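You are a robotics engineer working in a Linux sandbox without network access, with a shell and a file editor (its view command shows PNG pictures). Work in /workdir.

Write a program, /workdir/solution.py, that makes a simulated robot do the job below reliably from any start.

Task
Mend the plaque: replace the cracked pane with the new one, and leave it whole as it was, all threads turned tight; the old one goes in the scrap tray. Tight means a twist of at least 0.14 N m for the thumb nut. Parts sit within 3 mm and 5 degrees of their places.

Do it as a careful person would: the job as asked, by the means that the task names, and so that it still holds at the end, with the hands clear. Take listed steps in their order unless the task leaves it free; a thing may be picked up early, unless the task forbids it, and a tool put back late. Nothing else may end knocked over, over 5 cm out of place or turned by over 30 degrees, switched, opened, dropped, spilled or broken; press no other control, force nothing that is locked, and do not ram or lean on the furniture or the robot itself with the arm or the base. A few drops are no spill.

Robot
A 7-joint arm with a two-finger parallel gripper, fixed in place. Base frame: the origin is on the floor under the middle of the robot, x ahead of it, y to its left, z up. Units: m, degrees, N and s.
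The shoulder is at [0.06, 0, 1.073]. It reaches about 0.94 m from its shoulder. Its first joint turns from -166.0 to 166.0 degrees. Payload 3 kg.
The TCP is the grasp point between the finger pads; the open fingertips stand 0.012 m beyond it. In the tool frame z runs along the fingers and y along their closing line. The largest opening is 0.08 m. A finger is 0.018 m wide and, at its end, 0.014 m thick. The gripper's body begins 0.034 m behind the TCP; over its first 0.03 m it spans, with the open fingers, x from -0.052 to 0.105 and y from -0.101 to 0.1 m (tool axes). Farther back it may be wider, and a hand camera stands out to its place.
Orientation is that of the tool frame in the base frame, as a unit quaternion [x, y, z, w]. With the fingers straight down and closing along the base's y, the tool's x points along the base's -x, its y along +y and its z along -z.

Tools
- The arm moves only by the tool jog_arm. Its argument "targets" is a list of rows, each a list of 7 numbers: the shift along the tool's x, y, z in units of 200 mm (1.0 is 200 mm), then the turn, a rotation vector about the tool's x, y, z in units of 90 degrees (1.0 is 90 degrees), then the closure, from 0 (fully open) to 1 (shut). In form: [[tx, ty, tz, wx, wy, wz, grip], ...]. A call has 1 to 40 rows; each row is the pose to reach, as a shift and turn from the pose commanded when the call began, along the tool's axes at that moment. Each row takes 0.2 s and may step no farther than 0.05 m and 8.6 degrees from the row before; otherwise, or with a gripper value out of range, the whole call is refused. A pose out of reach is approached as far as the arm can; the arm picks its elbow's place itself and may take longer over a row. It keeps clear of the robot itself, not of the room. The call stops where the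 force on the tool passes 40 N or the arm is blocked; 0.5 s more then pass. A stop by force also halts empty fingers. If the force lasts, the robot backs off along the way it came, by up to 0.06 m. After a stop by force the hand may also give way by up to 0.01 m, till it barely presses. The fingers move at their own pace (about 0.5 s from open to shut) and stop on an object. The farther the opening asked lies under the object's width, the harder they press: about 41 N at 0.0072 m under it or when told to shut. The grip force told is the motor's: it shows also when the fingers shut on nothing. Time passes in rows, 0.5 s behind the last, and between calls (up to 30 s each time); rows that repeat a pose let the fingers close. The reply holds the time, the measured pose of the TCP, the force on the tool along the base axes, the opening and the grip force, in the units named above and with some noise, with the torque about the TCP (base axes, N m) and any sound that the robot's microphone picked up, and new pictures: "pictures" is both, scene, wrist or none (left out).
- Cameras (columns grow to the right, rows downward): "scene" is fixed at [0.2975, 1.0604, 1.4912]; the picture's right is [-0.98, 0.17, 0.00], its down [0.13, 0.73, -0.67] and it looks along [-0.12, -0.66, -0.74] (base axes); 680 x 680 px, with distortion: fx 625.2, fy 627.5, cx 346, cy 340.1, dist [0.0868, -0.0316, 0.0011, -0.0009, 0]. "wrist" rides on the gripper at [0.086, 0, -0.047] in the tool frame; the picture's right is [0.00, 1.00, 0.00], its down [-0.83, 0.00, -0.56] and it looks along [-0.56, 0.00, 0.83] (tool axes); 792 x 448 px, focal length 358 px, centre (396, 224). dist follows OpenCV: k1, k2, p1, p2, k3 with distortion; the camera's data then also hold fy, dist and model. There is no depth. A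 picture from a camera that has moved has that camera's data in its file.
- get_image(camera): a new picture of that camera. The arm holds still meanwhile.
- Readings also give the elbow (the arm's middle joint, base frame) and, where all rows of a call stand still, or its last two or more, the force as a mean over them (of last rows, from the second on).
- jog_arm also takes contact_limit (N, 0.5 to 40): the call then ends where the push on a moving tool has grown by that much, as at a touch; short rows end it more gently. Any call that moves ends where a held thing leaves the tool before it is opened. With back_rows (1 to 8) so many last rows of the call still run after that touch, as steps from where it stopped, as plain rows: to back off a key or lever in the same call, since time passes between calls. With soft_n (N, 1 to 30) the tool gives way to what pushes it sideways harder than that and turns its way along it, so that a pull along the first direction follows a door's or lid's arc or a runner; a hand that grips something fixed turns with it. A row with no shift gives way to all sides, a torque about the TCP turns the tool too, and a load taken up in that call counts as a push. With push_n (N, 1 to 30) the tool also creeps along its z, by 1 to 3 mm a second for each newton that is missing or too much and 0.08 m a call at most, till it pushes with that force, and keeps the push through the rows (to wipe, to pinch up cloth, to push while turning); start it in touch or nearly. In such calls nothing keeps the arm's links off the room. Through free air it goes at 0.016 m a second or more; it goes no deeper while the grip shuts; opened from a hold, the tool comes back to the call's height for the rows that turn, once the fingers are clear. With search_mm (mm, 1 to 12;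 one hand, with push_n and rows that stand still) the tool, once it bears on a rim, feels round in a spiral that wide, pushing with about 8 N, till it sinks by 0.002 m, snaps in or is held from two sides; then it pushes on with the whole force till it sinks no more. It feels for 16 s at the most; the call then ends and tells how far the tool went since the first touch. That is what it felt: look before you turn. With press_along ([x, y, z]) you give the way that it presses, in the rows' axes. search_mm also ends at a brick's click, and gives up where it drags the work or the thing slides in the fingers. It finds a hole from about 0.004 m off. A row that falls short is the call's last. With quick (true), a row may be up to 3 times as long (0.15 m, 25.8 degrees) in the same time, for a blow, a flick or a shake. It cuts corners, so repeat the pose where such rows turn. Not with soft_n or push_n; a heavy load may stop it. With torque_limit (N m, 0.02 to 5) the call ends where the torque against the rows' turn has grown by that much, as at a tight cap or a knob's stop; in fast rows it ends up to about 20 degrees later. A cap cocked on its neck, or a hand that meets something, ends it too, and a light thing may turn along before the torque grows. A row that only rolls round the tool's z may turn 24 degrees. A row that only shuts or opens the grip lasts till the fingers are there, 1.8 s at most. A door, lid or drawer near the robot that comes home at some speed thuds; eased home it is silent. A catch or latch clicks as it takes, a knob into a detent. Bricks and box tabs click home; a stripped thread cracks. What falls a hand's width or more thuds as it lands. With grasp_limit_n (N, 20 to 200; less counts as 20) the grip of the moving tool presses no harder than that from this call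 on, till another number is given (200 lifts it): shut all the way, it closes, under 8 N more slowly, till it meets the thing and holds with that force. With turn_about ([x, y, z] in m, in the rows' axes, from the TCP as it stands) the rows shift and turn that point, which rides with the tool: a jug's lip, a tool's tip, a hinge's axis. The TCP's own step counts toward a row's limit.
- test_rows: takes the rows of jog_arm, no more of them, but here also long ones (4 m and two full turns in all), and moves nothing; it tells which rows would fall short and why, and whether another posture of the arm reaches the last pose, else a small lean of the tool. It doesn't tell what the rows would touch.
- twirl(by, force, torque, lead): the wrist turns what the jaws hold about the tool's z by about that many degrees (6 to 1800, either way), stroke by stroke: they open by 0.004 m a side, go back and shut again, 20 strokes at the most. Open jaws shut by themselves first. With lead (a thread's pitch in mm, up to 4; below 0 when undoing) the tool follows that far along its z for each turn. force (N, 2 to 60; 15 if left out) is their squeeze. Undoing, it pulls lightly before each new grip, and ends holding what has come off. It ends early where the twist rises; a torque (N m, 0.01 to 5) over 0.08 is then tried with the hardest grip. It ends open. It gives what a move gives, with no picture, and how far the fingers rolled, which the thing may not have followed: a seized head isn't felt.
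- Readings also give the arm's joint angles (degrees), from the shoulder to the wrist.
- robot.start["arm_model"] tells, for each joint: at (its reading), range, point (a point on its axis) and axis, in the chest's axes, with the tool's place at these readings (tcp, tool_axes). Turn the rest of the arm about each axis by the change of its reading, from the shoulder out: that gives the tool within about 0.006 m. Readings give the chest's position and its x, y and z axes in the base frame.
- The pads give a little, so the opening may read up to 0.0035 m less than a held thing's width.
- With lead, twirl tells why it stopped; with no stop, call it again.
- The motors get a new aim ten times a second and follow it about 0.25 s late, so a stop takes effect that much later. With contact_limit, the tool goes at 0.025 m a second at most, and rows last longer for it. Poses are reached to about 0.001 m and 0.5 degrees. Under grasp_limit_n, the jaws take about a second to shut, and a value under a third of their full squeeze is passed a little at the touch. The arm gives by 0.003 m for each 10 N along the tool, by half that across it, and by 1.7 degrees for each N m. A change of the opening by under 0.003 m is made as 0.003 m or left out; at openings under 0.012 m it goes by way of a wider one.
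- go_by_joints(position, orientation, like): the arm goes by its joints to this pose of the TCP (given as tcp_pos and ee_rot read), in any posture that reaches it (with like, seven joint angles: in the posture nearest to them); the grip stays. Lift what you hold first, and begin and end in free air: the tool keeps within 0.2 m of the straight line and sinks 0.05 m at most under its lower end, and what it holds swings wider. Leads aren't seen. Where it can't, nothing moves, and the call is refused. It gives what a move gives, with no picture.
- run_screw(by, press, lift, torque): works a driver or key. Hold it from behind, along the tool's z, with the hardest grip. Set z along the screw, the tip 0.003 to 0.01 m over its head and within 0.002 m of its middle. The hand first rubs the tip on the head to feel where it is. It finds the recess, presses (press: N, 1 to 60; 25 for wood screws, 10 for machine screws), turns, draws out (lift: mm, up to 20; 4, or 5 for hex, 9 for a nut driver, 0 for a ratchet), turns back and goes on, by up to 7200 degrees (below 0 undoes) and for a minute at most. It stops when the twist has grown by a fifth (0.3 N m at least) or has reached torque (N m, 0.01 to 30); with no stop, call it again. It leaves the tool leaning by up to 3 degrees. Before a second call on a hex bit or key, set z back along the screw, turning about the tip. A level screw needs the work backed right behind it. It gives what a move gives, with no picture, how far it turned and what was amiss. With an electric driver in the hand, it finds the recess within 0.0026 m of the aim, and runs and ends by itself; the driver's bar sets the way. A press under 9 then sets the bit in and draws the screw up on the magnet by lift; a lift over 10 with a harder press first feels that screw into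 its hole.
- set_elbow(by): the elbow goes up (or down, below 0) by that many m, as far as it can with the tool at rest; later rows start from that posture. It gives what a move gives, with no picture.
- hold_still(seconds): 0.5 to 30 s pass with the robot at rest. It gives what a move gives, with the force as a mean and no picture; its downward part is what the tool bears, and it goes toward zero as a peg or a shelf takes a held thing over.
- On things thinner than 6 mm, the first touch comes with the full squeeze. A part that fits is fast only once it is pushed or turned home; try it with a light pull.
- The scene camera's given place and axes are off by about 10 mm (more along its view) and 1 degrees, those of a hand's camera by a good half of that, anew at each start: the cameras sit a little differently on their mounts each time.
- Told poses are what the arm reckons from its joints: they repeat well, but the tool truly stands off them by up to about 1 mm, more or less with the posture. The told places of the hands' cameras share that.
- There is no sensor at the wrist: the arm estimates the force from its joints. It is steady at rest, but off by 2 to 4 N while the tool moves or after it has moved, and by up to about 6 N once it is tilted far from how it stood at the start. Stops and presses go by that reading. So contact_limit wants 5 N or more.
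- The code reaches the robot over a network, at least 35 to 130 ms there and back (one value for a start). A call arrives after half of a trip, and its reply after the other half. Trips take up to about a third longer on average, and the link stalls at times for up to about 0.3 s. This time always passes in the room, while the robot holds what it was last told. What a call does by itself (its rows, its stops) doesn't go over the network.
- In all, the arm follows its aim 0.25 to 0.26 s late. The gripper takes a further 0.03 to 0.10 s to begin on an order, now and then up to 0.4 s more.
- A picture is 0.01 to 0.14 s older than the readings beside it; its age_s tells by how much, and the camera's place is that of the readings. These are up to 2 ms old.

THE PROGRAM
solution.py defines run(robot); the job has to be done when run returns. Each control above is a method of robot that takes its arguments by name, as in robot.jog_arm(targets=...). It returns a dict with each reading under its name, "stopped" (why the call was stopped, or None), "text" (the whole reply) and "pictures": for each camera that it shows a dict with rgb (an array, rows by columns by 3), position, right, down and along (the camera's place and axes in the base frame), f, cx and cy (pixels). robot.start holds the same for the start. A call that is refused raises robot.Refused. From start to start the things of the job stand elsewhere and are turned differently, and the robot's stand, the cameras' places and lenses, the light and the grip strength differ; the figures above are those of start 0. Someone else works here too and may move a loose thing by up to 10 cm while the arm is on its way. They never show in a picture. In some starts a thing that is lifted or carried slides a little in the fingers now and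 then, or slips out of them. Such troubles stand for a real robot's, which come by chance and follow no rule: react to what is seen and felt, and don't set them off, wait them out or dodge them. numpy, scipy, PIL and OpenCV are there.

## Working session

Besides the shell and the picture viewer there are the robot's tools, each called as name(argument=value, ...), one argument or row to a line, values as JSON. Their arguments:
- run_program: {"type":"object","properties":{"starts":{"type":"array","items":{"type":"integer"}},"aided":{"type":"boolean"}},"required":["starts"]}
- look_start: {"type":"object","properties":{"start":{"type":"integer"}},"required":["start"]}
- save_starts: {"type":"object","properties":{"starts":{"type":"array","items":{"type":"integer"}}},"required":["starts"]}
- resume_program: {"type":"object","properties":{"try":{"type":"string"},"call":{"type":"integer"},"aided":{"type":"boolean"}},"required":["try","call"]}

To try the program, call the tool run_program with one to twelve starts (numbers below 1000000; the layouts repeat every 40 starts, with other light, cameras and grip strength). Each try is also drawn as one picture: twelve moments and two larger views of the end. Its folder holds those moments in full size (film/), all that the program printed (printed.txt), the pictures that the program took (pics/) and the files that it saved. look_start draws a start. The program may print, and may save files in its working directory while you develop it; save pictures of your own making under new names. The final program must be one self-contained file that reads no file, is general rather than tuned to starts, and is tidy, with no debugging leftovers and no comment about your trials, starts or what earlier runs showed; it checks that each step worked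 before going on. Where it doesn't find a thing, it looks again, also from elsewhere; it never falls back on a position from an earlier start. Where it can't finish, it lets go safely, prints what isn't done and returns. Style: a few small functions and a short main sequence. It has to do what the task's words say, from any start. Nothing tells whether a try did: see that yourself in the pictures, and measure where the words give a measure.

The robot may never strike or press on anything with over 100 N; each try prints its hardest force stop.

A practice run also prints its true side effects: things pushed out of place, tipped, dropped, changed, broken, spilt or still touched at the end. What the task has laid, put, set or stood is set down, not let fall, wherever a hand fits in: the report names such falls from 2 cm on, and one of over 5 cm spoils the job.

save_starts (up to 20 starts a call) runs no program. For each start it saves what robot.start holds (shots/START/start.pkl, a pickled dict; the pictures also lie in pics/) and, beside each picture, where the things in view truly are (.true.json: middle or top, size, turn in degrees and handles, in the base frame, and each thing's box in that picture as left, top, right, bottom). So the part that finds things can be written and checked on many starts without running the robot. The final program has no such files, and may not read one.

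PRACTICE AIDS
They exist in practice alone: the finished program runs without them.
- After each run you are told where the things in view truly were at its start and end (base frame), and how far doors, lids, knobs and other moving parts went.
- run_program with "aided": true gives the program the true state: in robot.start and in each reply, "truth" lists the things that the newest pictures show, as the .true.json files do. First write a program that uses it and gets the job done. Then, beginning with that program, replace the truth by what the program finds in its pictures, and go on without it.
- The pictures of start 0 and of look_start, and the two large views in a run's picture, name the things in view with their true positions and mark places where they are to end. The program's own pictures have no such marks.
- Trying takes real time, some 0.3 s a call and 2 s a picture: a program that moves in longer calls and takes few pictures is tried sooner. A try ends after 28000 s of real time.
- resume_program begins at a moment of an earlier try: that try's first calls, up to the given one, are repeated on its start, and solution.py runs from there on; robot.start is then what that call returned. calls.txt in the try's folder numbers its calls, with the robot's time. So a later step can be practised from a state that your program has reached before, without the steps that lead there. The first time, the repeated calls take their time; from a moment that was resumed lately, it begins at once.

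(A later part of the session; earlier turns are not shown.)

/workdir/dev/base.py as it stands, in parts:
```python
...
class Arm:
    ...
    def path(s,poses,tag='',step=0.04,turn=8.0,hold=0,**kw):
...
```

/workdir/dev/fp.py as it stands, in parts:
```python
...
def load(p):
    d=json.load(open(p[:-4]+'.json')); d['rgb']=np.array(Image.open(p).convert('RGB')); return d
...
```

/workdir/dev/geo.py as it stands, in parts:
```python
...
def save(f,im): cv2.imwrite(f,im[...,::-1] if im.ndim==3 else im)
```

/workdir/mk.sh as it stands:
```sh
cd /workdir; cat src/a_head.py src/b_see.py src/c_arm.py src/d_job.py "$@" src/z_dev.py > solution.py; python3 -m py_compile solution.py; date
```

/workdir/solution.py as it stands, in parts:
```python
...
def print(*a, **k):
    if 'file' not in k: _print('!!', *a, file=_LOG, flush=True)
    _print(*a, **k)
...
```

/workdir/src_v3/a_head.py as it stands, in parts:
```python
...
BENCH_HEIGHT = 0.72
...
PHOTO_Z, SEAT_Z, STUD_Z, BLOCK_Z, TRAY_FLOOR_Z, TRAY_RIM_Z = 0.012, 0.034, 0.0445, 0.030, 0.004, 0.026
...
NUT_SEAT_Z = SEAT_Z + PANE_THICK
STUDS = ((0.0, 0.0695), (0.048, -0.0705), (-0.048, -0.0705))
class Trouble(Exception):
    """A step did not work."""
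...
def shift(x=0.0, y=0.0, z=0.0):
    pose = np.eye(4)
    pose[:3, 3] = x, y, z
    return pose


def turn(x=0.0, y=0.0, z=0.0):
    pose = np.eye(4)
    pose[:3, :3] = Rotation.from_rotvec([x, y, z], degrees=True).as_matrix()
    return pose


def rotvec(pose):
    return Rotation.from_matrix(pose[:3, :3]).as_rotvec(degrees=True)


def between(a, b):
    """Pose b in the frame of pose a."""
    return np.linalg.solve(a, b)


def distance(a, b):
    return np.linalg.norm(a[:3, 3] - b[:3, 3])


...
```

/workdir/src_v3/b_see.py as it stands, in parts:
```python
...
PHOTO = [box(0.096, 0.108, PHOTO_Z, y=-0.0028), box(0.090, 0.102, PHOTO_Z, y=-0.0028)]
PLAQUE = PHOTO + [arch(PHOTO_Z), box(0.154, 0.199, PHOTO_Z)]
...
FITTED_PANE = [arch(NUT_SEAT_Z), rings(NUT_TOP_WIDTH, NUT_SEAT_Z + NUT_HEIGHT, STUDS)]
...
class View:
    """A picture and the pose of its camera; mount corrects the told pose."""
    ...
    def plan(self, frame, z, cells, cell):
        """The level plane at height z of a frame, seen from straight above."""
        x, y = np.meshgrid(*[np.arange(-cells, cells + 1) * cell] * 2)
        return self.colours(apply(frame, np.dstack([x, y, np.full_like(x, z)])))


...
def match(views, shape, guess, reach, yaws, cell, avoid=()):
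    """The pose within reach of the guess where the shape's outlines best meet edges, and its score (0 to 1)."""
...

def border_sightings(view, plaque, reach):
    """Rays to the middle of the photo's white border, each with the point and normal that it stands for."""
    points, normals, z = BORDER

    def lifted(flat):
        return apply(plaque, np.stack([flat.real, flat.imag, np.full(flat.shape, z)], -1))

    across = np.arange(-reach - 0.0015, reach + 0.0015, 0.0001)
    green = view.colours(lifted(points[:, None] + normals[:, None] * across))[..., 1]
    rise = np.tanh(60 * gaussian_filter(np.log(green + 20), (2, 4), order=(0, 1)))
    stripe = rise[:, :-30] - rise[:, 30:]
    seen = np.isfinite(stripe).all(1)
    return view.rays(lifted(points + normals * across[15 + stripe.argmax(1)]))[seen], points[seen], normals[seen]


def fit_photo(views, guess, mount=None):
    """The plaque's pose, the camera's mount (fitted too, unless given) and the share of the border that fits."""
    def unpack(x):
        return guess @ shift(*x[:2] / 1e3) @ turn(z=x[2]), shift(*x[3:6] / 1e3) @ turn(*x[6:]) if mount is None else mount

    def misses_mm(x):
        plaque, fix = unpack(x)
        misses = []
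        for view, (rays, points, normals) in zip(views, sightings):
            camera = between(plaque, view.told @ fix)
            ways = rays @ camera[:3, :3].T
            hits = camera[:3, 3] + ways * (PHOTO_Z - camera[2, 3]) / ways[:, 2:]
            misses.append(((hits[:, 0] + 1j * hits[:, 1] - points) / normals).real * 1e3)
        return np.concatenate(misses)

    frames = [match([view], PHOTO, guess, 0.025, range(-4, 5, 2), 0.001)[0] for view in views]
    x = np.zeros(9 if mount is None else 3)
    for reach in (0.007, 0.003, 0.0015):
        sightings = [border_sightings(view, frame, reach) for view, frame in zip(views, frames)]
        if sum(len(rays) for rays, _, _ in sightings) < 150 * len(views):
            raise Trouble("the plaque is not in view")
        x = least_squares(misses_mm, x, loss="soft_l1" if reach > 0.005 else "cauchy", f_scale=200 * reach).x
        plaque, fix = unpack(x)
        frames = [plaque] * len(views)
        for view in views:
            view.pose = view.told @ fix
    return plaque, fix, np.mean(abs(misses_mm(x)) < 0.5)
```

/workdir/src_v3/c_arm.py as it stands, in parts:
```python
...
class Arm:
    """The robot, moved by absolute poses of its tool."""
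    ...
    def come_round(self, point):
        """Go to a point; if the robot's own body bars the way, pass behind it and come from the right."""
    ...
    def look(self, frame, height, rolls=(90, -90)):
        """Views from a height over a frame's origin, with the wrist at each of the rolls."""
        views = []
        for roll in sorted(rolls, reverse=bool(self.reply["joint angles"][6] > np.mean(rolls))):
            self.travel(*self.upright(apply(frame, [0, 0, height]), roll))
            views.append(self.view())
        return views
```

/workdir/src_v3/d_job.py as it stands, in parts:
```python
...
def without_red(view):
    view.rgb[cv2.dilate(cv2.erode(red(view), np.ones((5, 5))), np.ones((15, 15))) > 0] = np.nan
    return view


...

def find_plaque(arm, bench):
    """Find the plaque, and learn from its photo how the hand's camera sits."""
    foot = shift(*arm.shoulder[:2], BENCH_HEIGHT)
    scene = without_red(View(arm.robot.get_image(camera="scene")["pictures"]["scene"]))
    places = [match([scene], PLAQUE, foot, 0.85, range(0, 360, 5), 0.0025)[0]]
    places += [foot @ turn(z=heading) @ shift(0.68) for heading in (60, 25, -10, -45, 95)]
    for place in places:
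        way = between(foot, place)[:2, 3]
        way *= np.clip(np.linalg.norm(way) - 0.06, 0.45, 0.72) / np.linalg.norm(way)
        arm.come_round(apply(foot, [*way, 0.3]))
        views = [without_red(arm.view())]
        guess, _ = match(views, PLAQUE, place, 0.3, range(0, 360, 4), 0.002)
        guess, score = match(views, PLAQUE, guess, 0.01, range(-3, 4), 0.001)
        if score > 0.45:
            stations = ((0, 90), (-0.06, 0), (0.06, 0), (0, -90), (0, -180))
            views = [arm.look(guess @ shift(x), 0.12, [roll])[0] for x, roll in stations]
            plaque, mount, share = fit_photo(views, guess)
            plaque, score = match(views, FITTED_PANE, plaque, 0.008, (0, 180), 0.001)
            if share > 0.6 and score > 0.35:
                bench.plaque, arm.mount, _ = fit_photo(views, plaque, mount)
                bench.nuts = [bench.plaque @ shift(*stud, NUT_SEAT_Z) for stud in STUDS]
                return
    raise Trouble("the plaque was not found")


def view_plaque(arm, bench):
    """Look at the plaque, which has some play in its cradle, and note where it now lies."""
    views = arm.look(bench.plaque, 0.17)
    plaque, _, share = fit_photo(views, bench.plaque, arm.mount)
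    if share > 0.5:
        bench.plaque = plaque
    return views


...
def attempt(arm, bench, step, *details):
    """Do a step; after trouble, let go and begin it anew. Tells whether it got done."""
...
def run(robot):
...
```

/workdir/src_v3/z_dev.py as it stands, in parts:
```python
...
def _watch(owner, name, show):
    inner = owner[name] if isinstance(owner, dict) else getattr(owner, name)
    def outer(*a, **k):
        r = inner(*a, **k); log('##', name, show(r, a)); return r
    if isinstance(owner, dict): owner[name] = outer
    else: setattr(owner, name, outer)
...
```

```bash
cd /workdir && python - <<'EOF'
import re
p='src/b_see.py'; s=open(p).read()
s=s.replace('''def border_sightings(''','''def sight_plaque(view, guess):
    """Where the plaque seems to lie for a camera that may sit nearer or farther than told, and its score."""
    finds = [match([view], PLAQUE, guess @ shift(z=rise), 0.04, range(-4, 5, 2), 0.001)
             for rise in np.arange(-0.033, 0.034, 0.003)]
    return max(finds, key=lambda find: find[1])


def border_sightings(''')
s=s.replace('''    frames = [match([view], PHOTO, guess, 0.025, range(-4, 5, 2), 0.001)[0] for view in views]
''','''    frames = [sight_plaque(view, guess)[0] if mount is None else guess for view in views]
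''')
s=s.replace('''        return guess @ shift(*x[:2] / 1e3) @ turn(z=x[2]), shift(*x[3:6] / 1e3) @ turn(*x[6:]) if mount is None else mount
''','''        plaque = guess @ shift(*x[:2] / 1e3) @ turn(z=x[2])
        return plaque, shift(*x[3:6] / 1e3) @ turn(*x[6:]) if mount is None else mount
''')
open(p,'w').write(s)
EOF
cat src/a_head.py src/b_see.py src/c_arm.py src/d_job.py > solution.py; nproc
cat > dev/fp3.py <<'EOF'
import sys, time, os
os.environ['OMP_NUM_THREADS']='1'; os.environ['OPENBLAS_NUM_THREADS']='1'
sys.path.insert(0,'/workdir/dev')
from fp import *
from multiprocessing import Pool
cv2.setNumThreads(1)
def mk(d,M):
    v=View(d,rows=345); v.told=v.told@M; v.pose=v.told; return v
def chain(ds,place,M):
    far=without_red(mk(ds[0],M))
    guess,s0=match([far],PLAQUE,place,0.3,range(0,360,4),0.002)
    g2,s=sight_plaque(far,guess)
    views=[mk(d,M) for d in ds[1:6]]
    plaque,mount,share=fit_photo(views,guess)
    p2,s2=match(views,FITTED_PANE,plaque,0.008,(0,180),0.001)
    p3,_,_=fit_photo(views,p2,mount)
    return guess,s0,s,p3,mount,share,s2
def job(run):
    ps=sorted(glob.glob(run+'/pics/*_wrist.png'))[1:7]; ds=[load(p) for p in ps]
    place=shift(*np.mean([d['position'] for d in ds[1:]],0)[:2],.72)
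    t=time.process_time()
    try: g,s0,s,P,M,share,s2=chain(ds,place,np.eye(4))
    except Trouble as e: return run+' '+str(e)
    out=f'{run[5:]} t{time.process_time()-t:.0f} far {s0:.2f} {s:.2f} sh {share:.2f} fit {s2:.2f} m {(M[:3,3]*1e3).round(0)} {rotvec(M).round(1)} |'
    rng=np.random.default_rng(int(run.split('start')[1]))
    for k in range(3):
        E=shift(*rng.normal(0,[.006,.006,.013]))@turn(*rng.normal(0,.8,3))
        try:
            g,s0,s,P2,M2,share,s2=chain(ds,place,M@np.linalg.inv(E))
            bad=distance(P,P2)>.0004 or abs(rotvec(between(P,P2))[2])>.4
            out+=f' z{E[2,3]*1e3:.0f}:{s:.2f}'+(f' BAD(g{distance(g,P)*1e3:.0f},{rotvec(between(g,P))[2]:.0f} d{distance(P,P2)*1e3:.1f} sh{share:.2f} f{s2:.2f})' if bad else '')
        except Trouble as e: out+=f' z{E[2,3]*1e3:.0f}:BAD'
    return out
runs=[r for r in sorted(glob.glob('runs/028*')+glob.glob('runs/030*')+glob.glob('runs/032*')) if '1043' not in r]
with Pool(os.cpu_count()) as p:
    for o in p.imap(job,runs): print(o,flush=True)
EOF
time python dev/fp3.py
```

```text
2
028_start21 t7 far 0.72 0.75 sh 1.00 fit 0.64 m [-3.  1. -7.] [-0.1 -0.3 -0.2] | z-23:0.78 z-3:0.76 z20:0.74
028_start22 t7 far 0.65 0.75 sh 0.98 fit 0.54 m [ 6. -3.  6.] [-0.2 -0.  -0.8] | z-17:0.74 z-5:0.76 z21:0.76
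028_start23 t7 far 0.69 0.70 sh 0.97 fit 0.58 m [ 2. -7.  4.] [-0.4 -0.5  0. ] | z-1:0.69 z11:0.72 z-8:0.71
028_start24 t7 far 0.69 0.71 sh 0.97 fit 0.61 m [ 4.  3. -1.] [-0.3  0.1 -0.1] | z-15:0.71 z13:0.73 z23:0.73
028_start25 t8 far 0.69 0.74 sh 0.95 fit 0.57 m [1. 2. 5.] [ 0.2  0.6 -1. ] | z-7:0.74 z29:0.67 z3:0.73
028_start26 t7 far 0.68 0.75 sh 1.00 fit 0.64 m [-2.  5. -8.] [-0.1  0.3 -0.6] | z15:0.74 z18:0.74 z-14:0.74
028_start27 t7 far 0.67 0.72 sh 0.97 fit 0.54 m [ 4. -3.  7.] [ 0.6 -0.  -0.1] | z13:0.75 z-6:0.75 z5:0.73
028_start28 t7 far 0.72 0.73 sh 0.96 fit 0.60 m [ 4. -1. -1.] [-0.  -0.2  0.6] | z-3:0.73 z5:0.73 z22:0.73
028_start29 t8 far 0.69 0.71 sh 0.94 fit 0.63 m [ -2.  -2. -12.] [ 0.2 -0.   0.8] | z-2:0.71 z7:0.72 z1:0.72
028_start30 t8 far 0.70 0.76 sh 0.99 fit 0.64 m [ -5.  -4. -13.] [ 0.2 -0.9 -0.1] | z-13:0.76 z2:0.75 z8:0.79
028_start31 t7 far 0.70 0.71 sh 0.99 fit 0.61 m [-1.  1.  4.] [-0.1 -0.2 -0.2] | z8:0.72 z15:0.71 z6:0.73
028_start32 t8 far 0.66 0.73 sh 0.96 fit 0.57 m [-1.  0.  5.] [ 0.4  0.7 -0.6] | z-0:0.74 z-27:0.73 z-6:0.72
030_start20 t8 far 0.69 0.73 sh 0.95 fit 0.62 m [-1. -2. -4.] [ 0.2 -0.1 -0.4] | z18:0.74 z-13:0.72 z-16:0.73
030_start25 t8 far 0.69 0.73 sh 0.94 fit 0.56 m [1. 3. 5.] [ 0.2  0.8 -0.9] | z-7:0.74 z29:0.67 z3:0.73
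030_start27 t7 far 0.66 0.72 sh 0.99 fit 0.52 m [ 4. -2.  7.] [ 0.7 -0.1  0.2] | z13:0.76 z-6:0.75 z5:0.74
030_start29 t7 far 0.69 0.71 sh 0.96 fit 0.63 m [ -2.  -2. -12.] [ 0.2 -0.   0.7] | z-2:0.71 z7:0.72 z1:0.71
030_start31 t7 far 0.69 0.70 sh 0.99 fit 0.60 m [-1.  1.  4.] [-0.1 -0.2 -0.2] | z8:0.70 z15:0.70 z6:0.71
030_start33 t7 far 0.66 0.69 sh 0.97 fit 0.58 m [-3.  1.  9.] [ 0.1 -0.3 -0.3] | z8:0.73 z24:0.69 z3:0.71
030_start34 t8 far 0.69 0.74 sh 0.96 fit 0.64 m [ -4.  -2. -14.] [ 0.3  0.4 -0.1] | z33:0.75 z3:0.73 z-11:0.75
030_start35 t8 far 0.72 0.74 sh 0.99 fit 0.56 m [ 6.  6. 10.] [-0.2  0.3  0.4] | z15:0.75 z6:0.76 z6:0.76
030_start36 t7 far 0.71 0.70 sh 0.96 fit 0.61 m [-2.  1.  1.] [ 0.1 -0.2  0.3] | z-3:0.72 z-12:0.71 z21:0.72
030_start37 t8 far 0.69 0.71 sh 0.95 fit 0.62 m [ -2.   2. -14.] [0.1 0.3 0.2] | z-17:0.71 z8:0.74 z-17:0.75
030_start38 t8 far 0.71 0.71 sh 0.85 fit 0.59 m [-4. -2. -4.] [ 0.2  0.6 -0.1] | z4:0.72 z1:0.70 z2:0.70
030_start39 t8 far 0.68 0.71 sh 0.89 fit 0.54 m [ 5. -5.  4.] [ 0.  -0.3  0.4] | z2:0.71 z-8:0.73 z25:0.74
032_start1040 t8 far 0.70 0.72 sh 0.95 fit 0.62 m [  3.   0. -10.] [-0.6 -0.4  0. ] | z23:0.75 z-1:0.74 z-4:0.70
032_start1041 t7 far 0.65 0.73 sh 0.98 fit 0.53 m [ 3. -7.  6.] [ 0.4  0.1 -0.3] | z-1:0.73 z3:0.72 z5:0.70
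032_start1042 t7 far 0.69 0.73 sh 0.95 fit 0.57 m [ 8. -6. -2.] [-0.   0.1 -0.1] | z-14:0.75 z1:0.73 z5:0.72
032_start1045 t7 far 0.63 0.74 sh 0.99 fit 0.58 m [ 1.  1. 10.] [0.1 0.1 0.3] | z6:0.73 z11:0.72 z10:0.71
032_start1046 t7 far 0.71 0.73 sh 0.97 fit 0.60 m [-8.  2. -1.] [-0.2  0.   0.6] | z2:0.72 z1:0.74 z8:0.71
Still running in the background as job /tmp/bash_jobs.1000/c214438ee9e2 (pid 7381).
```

```bash
tail -6 /tmp/bash_jobs.1000/c214438ee9e2/stdout; cd /workdir; cat > dev/fp4.py <<'EOF'
import sys
sys.path.insert(0,'/workdir/dev')
from fp import *
foot=shift(0.06,0,.72)
def show(p,place):
    far=without_red(View(load(p),rows=345))
    guess,s0=match([far],PLAQUE,place,0.3,range(0,360,4),0.002)
    g2,s=sight_plaque(far,guess)
    print(p[-28:],guess[:2,3].round(2),round(s0,2),round(s,2))
ps=sorted(glob.glob('runs/032_start1050/pics/*_wrist.png'))
for p,h in zip(ps[7:12],(60,25,-10,-45,95)):
    d=load(p); show(p, shift(*np.array(d['position'][:2])*1.2,.72))
for p in ps[12:17]:
    d=load(p); show(p, shift(*np.array(d['position'][:2])*1.2,.72))
show('runs/032_start1043/pics/004_wrist.png', shift(.805,.252,.72))
EOF
python dev/fp4.py; cat > dev/fp5.py <<'EOF'
import sys
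sys.path.insert(0,'/workdir/dev')
from fp import *
foot=shift(0.06,0,.72)
v=without_red(View(load('runs/032_start1043/pics/001_scene.png')))
print(match([v],PLAQUE,shift(.438,.566,.72),0.05,range(0,360,5),0.0025))
im=np.nan_to_num(v.plan(shift(.6,.45,.72),PHOTO_Z,400,0.001)).astype(np.uint8)
Image.fromarray(im[::-1]).save('pics/m1043.png')
EOF
python dev/fp5.py
```

```text
032_start1047 t8 far 0.71 0.73 sh 0.96 fit 0.63 m [-8. -4. -7.] [0.  0.1 0.5] | z12:0.73 z1:0.74 z2:0.75
032_start1048 t7 far 0.70 0.75 sh 0.98 fit 0.59 m [-3. -4. -7.] [-0.3  0.6  0.1] | z14:0.77 z-2:0.76 z-20:0.74
032_start1049 t8 far 0.69 0.73 sh 0.95 fit 0.63 m [ -2.  -0. -11.] [ 0.3  0.2 -0.3] | z-2:0.71 z0:0.75 z8:0.72
032_start1050 t7 far 0.68 0.72 sh 0.93 fit 0.64 m [  5.   2. -16.] [-0.2  0.4  0.7] | z-9:0.74 z-4:0.73 z-13:0.71
032_start1051 t7 far 0.70 0.76 sh 0.99 fit 0.56 m [ 2. -3.  1.] [ 0.4  0.3 -0.1] | z12:0.78 z25:0.76 z-5:0.75
032_start1052 t8 far 0.72 0.73 sh 0.95 fit 0.57 m [ 3. -3.  3.] [-0.   0.2  0.3] | z3:0.73 z-4:0.73 z6:0.76
start1050/pics/019_wrist.png [0.34 0.52] 0.49 0.52
start1050/pics/021_wrist.png [0.83 0.02] 0.49 0.48
start1050/pics/024_wrist.png [ 0.83 -0.01] 0.6 0.5
start1050/pics/026_wrist.png [ 0.86 -0.01] 0.46 0.46
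start1050/pics/029_wrist.png [ 0.88 -0.01] 0.43 0.49
start1050/pics/031_wrist.png [ 0.83 -0.  ] 0.5 0.44
start1050/pics/034_wrist.png [0.84 0.  ] 0.51 0.5
start1050/pics/036_wrist.png [0.83 0.04] 0.47 0.42
start1050/pics/039_wrist.png [ 0.8  -0.34] 0.35 0.35
start1050/pics/042_wrist.png [0.18 0.69] 0.39 0.34
start1043/pics/004_wrist.png [0.95 0.04] 0.51 0.48
(array([[ 0.70710678,  0.70710678,  0.        ,  0.4305    ],
       [-0.70710678,  0.70710678,  0.        ,  0.6035    ],
       [ 0.        ,  0.        ,  1.        ,  0.72      ],
       [ 0.        ,  0.        ,  0.        ,  1.        ]]), 0.5511454343795776)
```

View /workdir/pics/m1043.png

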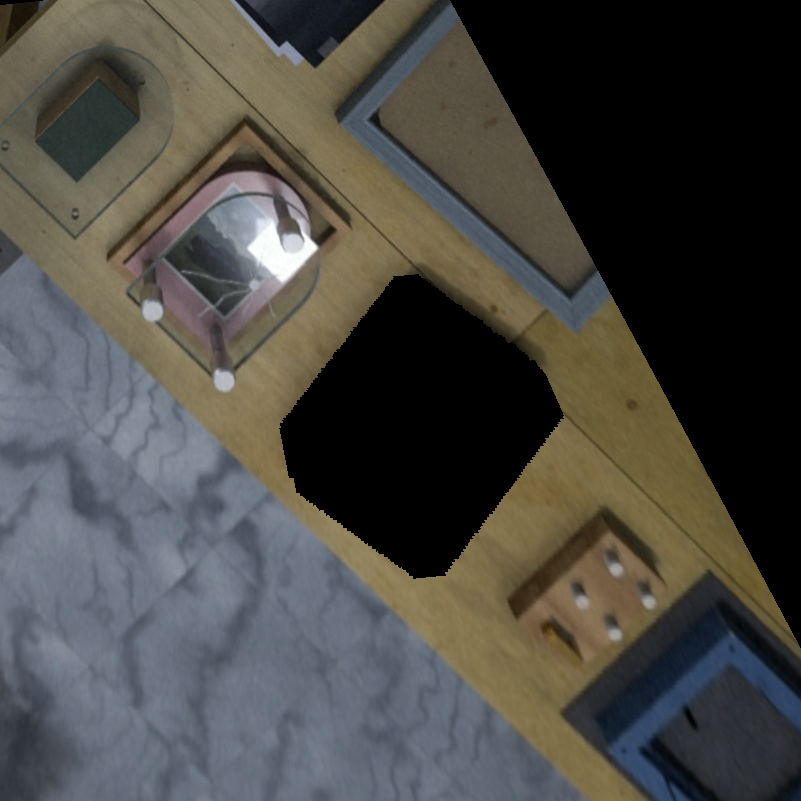

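```bash
cd /workdir && python - <<'EOF'
p='src/d_job.py'; s=open(p).read()
a=s.index('def find_plaque('); b=s.index('def view_plaque(')
s=s[:a]+'''def glimpse_plaque(arm, place):
    """The plaque's rough pose, from a look toward a place from high up."""
    way = place[:2, 3] - arm.shoulder[:2]
    way *= np.clip(np.linalg.norm(way) - 0.075, 0.45, 0.72) / np.linalg.norm(way)
    arm.come_round(np.r_[arm.shoulder[:2] + way, BENCH_HEIGHT + 0.3])
    view = without_red(arm.view())
    guess, _ = match([view], PLAQUE, place, 0.3, range(0, 360, 4), 0.002)
    if sight_plaque(view, guess)[1] < 0.57:
        raise Trouble("the plaque is not in view")
    return match([view], PLAQUE, guess, 0.01, range(-3, 4), 0.001)[0]


def survey_plaque(arm, bench, guess):
    """Look at the plaque from close by, and learn from its photo how the hand's camera sits."""
    stations = ((0, 90), (-0.06, 0), (0.06, 0), (0, -90), (0, -180))
    views = [arm.look(guess @ shift(x), 0.12, [roll])[0] for x, roll in stations]
    plaque, mount, share = fit_photo(views, guess)
    plaque, score = match(views, FITTED_PANE, plaque, 0.008, (0, 180), 0.001)
    if share < 0.6 or score < 0.35:
        raise Trouble("what was seen is not the plaque")
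    bench.plaque, arm.mount, _ = fit_photo(views, plaque, mount)
    bench.nuts = [bench.plaque @ shift(*stud, NUT_SEAT_Z) for stud in STUDS]


def find_plaque(arm, bench):
    """Look where the scene's camera suggests, then all round."""
    foot = shift(*arm.shoulder[:2], BENCH_HEIGHT)
    scene = without_red(View(arm.robot.get_image(camera="scene")["pictures"]["scene"]))
    places = [match([scene], PLAQUE, foot, 0.85, range(0, 360, 5), 0.0025)[0]]
    places += [foot @ turn(z=heading) @ shift(0.58) for heading in (75, 50, 25, 0, -25, -50, 100)]
    for place in places:
        with suppress(Trouble, arm.robot.Refused):
            return survey_plaque(arm, bench, glimpse_plaque(arm, place))
    raise Trouble("the plaque was not found")


'''+s[b:]
open(p,'w').write(s)
EOF
cat src/a_head.py src/b_see.py src/c_arm.py src/d_job.py > solution.py; python - <<'EOF'
import json,glob,numpy as np
seen=set()
for k in range(40):
    for f in glob.glob(f'/workdir/shots/{k}/pics/*scene*.true.json'):
        d=json.load(open(f)); d=d if isinstance(d,list) else d.get('things',d)
        for t in d:
            if t['name']=='cracked pane':
                x,y,_=t['centre']; key=(round(x,2),round(y,2))
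                if key not in seen: seen.add(key); print(k,key,'r',round(np.hypot(x-.06,y),2),'h',round(np.degrees(np.arctan2(y,x-.06))),'yaw',t['yaw'])
EOF
```

```text
0 (0.3, 0.57) r 0.61 h 67 yaw -45.0
1 (0.4, 0.6) r 0.69 h 60 yaw -45.0
2 (0.44, 0.57) r 0.68 h 56 yaw -45.0
4 (0.26, 0.6) r 0.63 h 72 yaw -45.0
5 (0.66, 0.04) r 0.6 h 4 yaw -90.0
6 (0.37, 0.64) r 0.71 h 64 yaw -45.0
7 (0.51, 0.57) r 0.72 h 52 yaw -45.0
8 (0.33, 0.6) r 0.66 h 66 yaw -45.0
10 (0.33, 0.53) r 0.6 h 63 yaw -45.0
11 (0.3, 0.64) r 0.68 h 70 yaw -45.0
12 (0.47, 0.53) r 0.67 h 52 yaw -45.0
13 (0.4, 0.53) r 0.63 h 57 yaw -45.0
14 (0.44, 0.64) r 0.74 h 59 yaw -45.0
16 (0.47, 0.6) r 0.73 h 55 yaw -45.0
```

```bash
cd /workdir && cat > dev/e10.py <<'EOF'
def run(robot):
    global glimpse_plaque
    arm, bench = Arm(robot), SimpleNamespace(plaque=None, tray=None, nuts=None)
    _watch(globals(), 'sight_plaque', lambda r, a: round(r[1], 2))
    attempt(arm, bench, find_plaque); first = bench.plaque; n = robot.n
    g = glimpse_plaque; calls = []
    def glimpse_plaque(arm, place):
        calls.append(1)
        if len(calls) == 1: raise Trouble('skip')
        return g(arm, place)
    arm.mount = np.eye(4)
    attempt(arm, bench, find_plaque)
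    print(first[:2, 3].round(4), n, bench.plaque[:2, 3].round(4), rotvec(bench.plaque)[2].round(1), len(calls))
EOF
./mk.sh dev/e10.py
```

```text
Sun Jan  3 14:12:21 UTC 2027
```

run_program(
  starts=[1043,1050,5,14,4],
  aided=true,
)

```text
start 1043: the program ran to its end; ended at 53 s after 28 calls; force stops 0; side effects: none; picture: runs/034_start1043/film.png
truly, at the start (base frame, m): new pane middle [0.297, 0.707, 0.752], turned -45.0 degrees; thumb nut middle [0.355, 0.55, 0.765], turned -45.0 degrees; thumb nut middle [0.423, 0.482, 0.765], turned -45.0 degrees; thumb nut middle [0.487, 0.614, 0.765], turned -45.0 degrees; cracked pane middle [0.438, 0.566, 0.756], turned -45.0 degrees; scrap top [0.628, 0.389, 0.724], turned -36.0 degrees
truly, at the end (base frame, m): new pane middle [0.297, 0.707, 0.752], turned -45.0 degrees; thumb nut middle [0.355, 0.55, 0.765], turned -45.0 degrees; thumb nut middle [0.423, 0.482, 0.765], turned -45.0 degrees; thumb nut middle [0.487, 0.614, 0.765], turned -45.0 degrees; cracked pane middle [0.438, 0.566, 0.756], turned -45.0 degrees; scrap top [0.628, 0.389, 0.724], turned -36.0 degrees; arched plaque middle [0.438, 0.566, 0.742], turned -45.0 degrees; scrap tray middle [0.628, 0.389, 0.733], turned -36.0 degrees; large picture frame middle [0.746, 0.675, 0.727], turned 138.0 degrees; grey frame glass middle [0.746, 0.675, 0.727], turned 138.0 degrees; spotted backing board middle [0.746, 0.675, 0.724], turned 138.0 degrees; silver pickup picture middle [0.524, 0.911, 0.72], its own corners [[0.364, 0.904, 0.72], [0.489, 0.755, 0.72], [0.684, 0.919, 0.72], [0.559, 1.068, 0.72]], 100% lying open; purple brochure page middle [0.547, 0.917, 0.72], its own corners [[0.507, 0.745, 0.72],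 [0.721, 0.941, 0.72], [0.586, 1.089, 0.72], [0.372, 0.893, 0.721]], 100% lying open; black pickup picture middle [0.558, 0.921, 0.721], its own corners [[0.527, 0.742, 0.72], [0.737, 0.952, 0.72], [0.589, 1.101, 0.72], [0.379, 0.891, 0.721]], 100% lying open
truly, parts that move: left steel tab turns from 0 (shut) to 100 (open) degrees: 100 at the start, 100 to 100 on the way, 100 at the end; far left steel tab turns from 0 (shut) to 100 (open) degrees: 100 at the start, 100 to 100 on the way, 100 at the end
[0.4393 0.5662] 15 [0.4393 0.5662] -44.9 2

start 1050: the program ran to its end; ended at 50 s after 26 calls; force stops 0; side effects: none; picture: runs/034_start1050/film.png
truly, at the start (base frame, m): new pane middle [0.191, 0.672, 0.752], turned -45.0 degrees; thumb nut middle [0.249, 0.515, 0.765], turned -45.0 degrees; thumb nut middle [0.317, 0.447, 0.765], turned -45.0 degrees; thumb nut middle [0.381, 0.579, 0.765], turned -45.0 degrees; cracked pane middle [0.332, 0.53, 0.756], turned -45.0 degrees; scrap top [0.502, 0.361, 0.724], turned -45.0 degrees; arched plaque middle [0.332, 0.53, 0.742], turned -45.0 degrees
truly, at the end (base frame, m): new pane middle [0.191, 0.672, 0.752], turned -45.0 degrees; thumb nut middle [0.249, 0.515, 0.765], turned -45.0 degrees; thumb nut middle [0.317, 0.447, 0.765], turned -45.0 degrees; thumb nut middle [0.381, 0.579, 0.765], turned -45.0 degrees; cracked pane middle [0.332, 0.53, 0.756], turned -45.0 degrees; scrap top [0.502, 0.361, 0.724], turned -45.0 degrees; arched plaque middle [0.332, 0.53, 0.742], turned -45.0 degrees; scrap tray middle [0.502, 0.361, 0.733], turned -45.0 degrees; large picture frame middle [0.64, 0.64, 0.727], turned 138.0 degrees; grey frame glass middle [0.64, 0.64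, 0.727], turned 138.0 degrees; spotted backing board middle [0.64, 0.64, 0.724], turned 138.0 degrees; silver pickup picture middle [0.418, 0.876, 0.72], its own corners [[0.257, 0.869, 0.72], [0.383, 0.72, 0.72], [0.578, 0.884, 0.72], [0.452, 1.033, 0.72]], 100% lying open; purple brochure page middle [0.44, 0.882, 0.72], its own corners [[0.401, 0.71, 0.72], [0.615, 0.906, 0.72], [0.479, 1.054, 0.72], [0.266, 0.858, 0.721]], 100% lying open; black pickup picture middle [0.451, 0.886, 0.721], its own corners [[0.421, 0.707, 0.72], [0.631, 0.917, 0.72], [0.482, 1.065, 0.72], [0.272, 0.855, 0.721]], 100% lying open
[0.3321 0.5302] 13 [0.3321 0.5302] -45.2 2

start 5: the program ran to its end; ended at 55 s after 30 calls; force stops 0; side effects: none; picture: runs/034_start5/film.png
truly, at the start (base frame, m): new pane middle [0.66, 0.24, 0.752], turned -90.0 degrees; thumb nut middle [0.59, 0.088, 0.765], turned -90.0 degrees; thumb nut middle [0.59, -0.008, 0.765], turned -90.0 degrees; thumb nut middle [0.729, 0.04, 0.765], turned -90.0 degrees; cracked pane middle [0.66, 0.04, 0.756], turned -90.0 degrees; scrap top [0.669, -0.212, 0.724], turned -85.0 degrees; scrap tray middle [0.669, -0.212, 0.733], turned -85.0 degrees; arched plaque middle [0.66, 0.04, 0.742], turned -90.0 degrees
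truly, at the end (base frame, m): new pane middle [0.66, 0.24, 0.752], turned -90.0 degrees; thumb nut middle [0.59, 0.088, 0.765], turned -90.0 degrees; thumb nut middle [0.59, -0.008, 0.765], turned -90.0 degrees; thumb nut middle [0.729, 0.04, 0.765], turned -90.0 degrees; cracked pane middle [0.66, 0.04, 0.756], turned -90.0 degrees; scrap top [0.669, -0.212, 0.724], turned -85.0 degrees; arched plaque middle [0.66, 0.04, 0.742], turned -90.0 degrees; scrap tray middle [0.669, -0.212, 0.733], turned -85.0 degrees; large picture frame middle [0.955, -0.1, 0.727], turned 93.0 degrees; grey frame glass middle [0.955, -0.1, 0.727], turned 93.0 degrees; spotted backing board middle [0.955, -0.1, 0.724], turned 93.0 degrees; silver pickup picture middle [0.965, 0.224, 0.72], its own corners [[0.846, 0.332, 0.72], [0.829, 0.138, 0.72], [1.084, 0.116, 0.72], [1.101, 0.31, 0.72]], 100% lying open; purple brochure page middle [0.985, 0.212, 0.72], its own corners [[0.836, 0.118, 0.72], [1.125, 0.106, 0.72], [1.134, 0.306, 0.72], [0.845, 0.318, 0.721]], 100% lying open; black pickup picture middle [0.996, 0.207, 0.721], its own corners [[0.848, 0.102, 0.72], [1.144, 0.102, 0.72], [1.144, 0.312, 0.72], [0.847, 0.312, 0.721]], 100% lying open
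[0.66   0.0417] 13 [0.6601 0.0417] -89.9 4

start 14: the program ran to its end; ended at 49 s after 26 calls; force stops 0; side effects: none; picture: runs/034_start14/film.png
truly, at the start (base frame, m): new pane middle [0.297, 0.778, 0.752], turned -45.0 degrees; thumb nut middle [0.355, 0.621, 0.765], turned -45.0 degrees; thumb nut middle [0.423, 0.553, 0.765], turned -45.0 degrees; thumb nut middle [0.487, 0.685, 0.765], turned -45.0 degrees; cracked pane middle [0.438, 0.636, 0.756], turned -45.0 degrees; scrap top [0.608, 0.467, 0.724], turned -45.0 degrees; arched plaque middle [0.438, 0.636, 0.742], turned -45.0 degrees
truly, at the end (base frame, m): new pane middle [0.297, 0.778, 0.752], turned -45.0 degrees; thumb nut middle [0.355, 0.621, 0.765], turned -45.0 degrees; thumb nut middle [0.423, 0.553, 0.765], turned -45.0 degrees; thumb nut middle [0.487, 0.685, 0.765], turned -45.0 degrees; cracked pane middle [0.438, 0.636, 0.756], turned -45.0 degrees; scrap top [0.608, 0.467, 0.724], turned -45.0 degrees; arched plaque middle [0.438, 0.636, 0.742], turned -45.0 degrees; scrap tray middle [0.608, 0.467, 0.733], turned -45.0 degrees; large picture frame middle [0.746, 0.746, 0.727], turned 138.0 degrees; grey frame glass middle [0.746, 0.746, 0.727], turned 138.0 degrees; spotted backing board middle [0.746, 0.746, 0.724], turned 138.0 degrees; silver pickup picture middle [0.524, 0.982, 0.72], its own corners [[0.364, 0.975, 0.72], [0.489, 0.826, 0.72], [0.684, 0.989, 0.72], [0.559, 1.139, 0.72]], 100% lying open; purple brochure page middle [0.547, 0.988, 0.72], its own corners [[0.507, 0.816, 0.72], [0.721, 1.012, 0.72], [0.586, 1.16, 0.72], [0.372, 0.964, 0.721]], 100% lying open; black pickup picture middle [0.558, 0.992, 0.721], its own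 corners [[0.527, 0.813, 0.72], [0.737, 1.023, 0.72], [0.589, 1.171, 0.72], [0.379, 0.961, 0.721]], 100% lying open
[0.4376 0.6363] 13 [0.4377 0.6366] -45.0 2

start 4: the program ran to its end; ended at 68 s after 33 calls; force stops 0; side effects: none; picture: runs/034_start4/film.png
truly, at the start (base frame, m): new pane middle [0.12, 0.742, 0.752], turned -45.0 degrees; thumb nut middle [0.178, 0.586, 0.765], turned -45.0 degrees; thumb nut middle [0.246, 0.518, 0.765], turned -45.0 degrees; thumb nut middle [0.31, 0.65, 0.765], turned -45.0 degrees; cracked pane middle [0.261, 0.601, 0.756], turned -45.0 degrees; scrap top [0.431, 0.432, 0.724], turned -45.0 degrees
truly, at the end (base frame, m): new pane middle [0.12, 0.742, 0.752], turned -45.0 degrees; thumb nut middle [0.178, 0.586, 0.765], turned -45.0 degrees; thumb nut middle [0.246, 0.518, 0.765], turned -45.0 degrees; thumb nut middle [0.31, 0.65, 0.765], turned -45.0 degrees; cracked pane middle [0.261, 0.601, 0.756], turned -45.0 degrees; scrap top [0.431, 0.432, 0.724], turned -45.0 degrees; arched plaque middle [0.261, 0.601, 0.742], turned -45.0 degrees; scrap tray middle [0.431, 0.432, 0.733], turned -45.0 degrees; large picture frame middle [0.569, 0.711, 0.727], turned 138.0 degrees; grey frame glass middle [0.569, 0.711, 0.727], turned 138.0 degrees; spotted backing board middle [0.569, 0.711, 0.724], turned 138.0 degrees; silver pickup picture middle [0.347, 0.947, 0.72], its own corners [[0.186, 0.94, 0.72], [0.312, 0.79, 0.72], [0.507, 0.954, 0.72], [0.382, 1.104, 0.72]], 100% lying open; purple brochure page middle [0.369, 0.953, 0.72], its own corners [[0.33, 0.781, 0.72], [0.544, 0.977, 0.72], [0.409, 1.124, 0.72], [0.195, 0.928, 0.721]], 100% lying open; black pickup picture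 middle [0.381, 0.957, 0.721], its own corners [[0.35, 0.778, 0.72], [0.56, 0.988, 0.72], [0.411, 1.136, 0.72], [0.202, 0.926, 0.721]], 100% lying open
[0.2612 0.6008] 20 [0.2613 0.6008] -45.0 2
```

```bash
cd /workdir && cat src/a_head.py src/b_see.py src/c_arm.py src/d_job.py > solution.py && python -c "import solution" && rm -rf src_v4 && cp -r src src_v4
```

```text
(no output)
```

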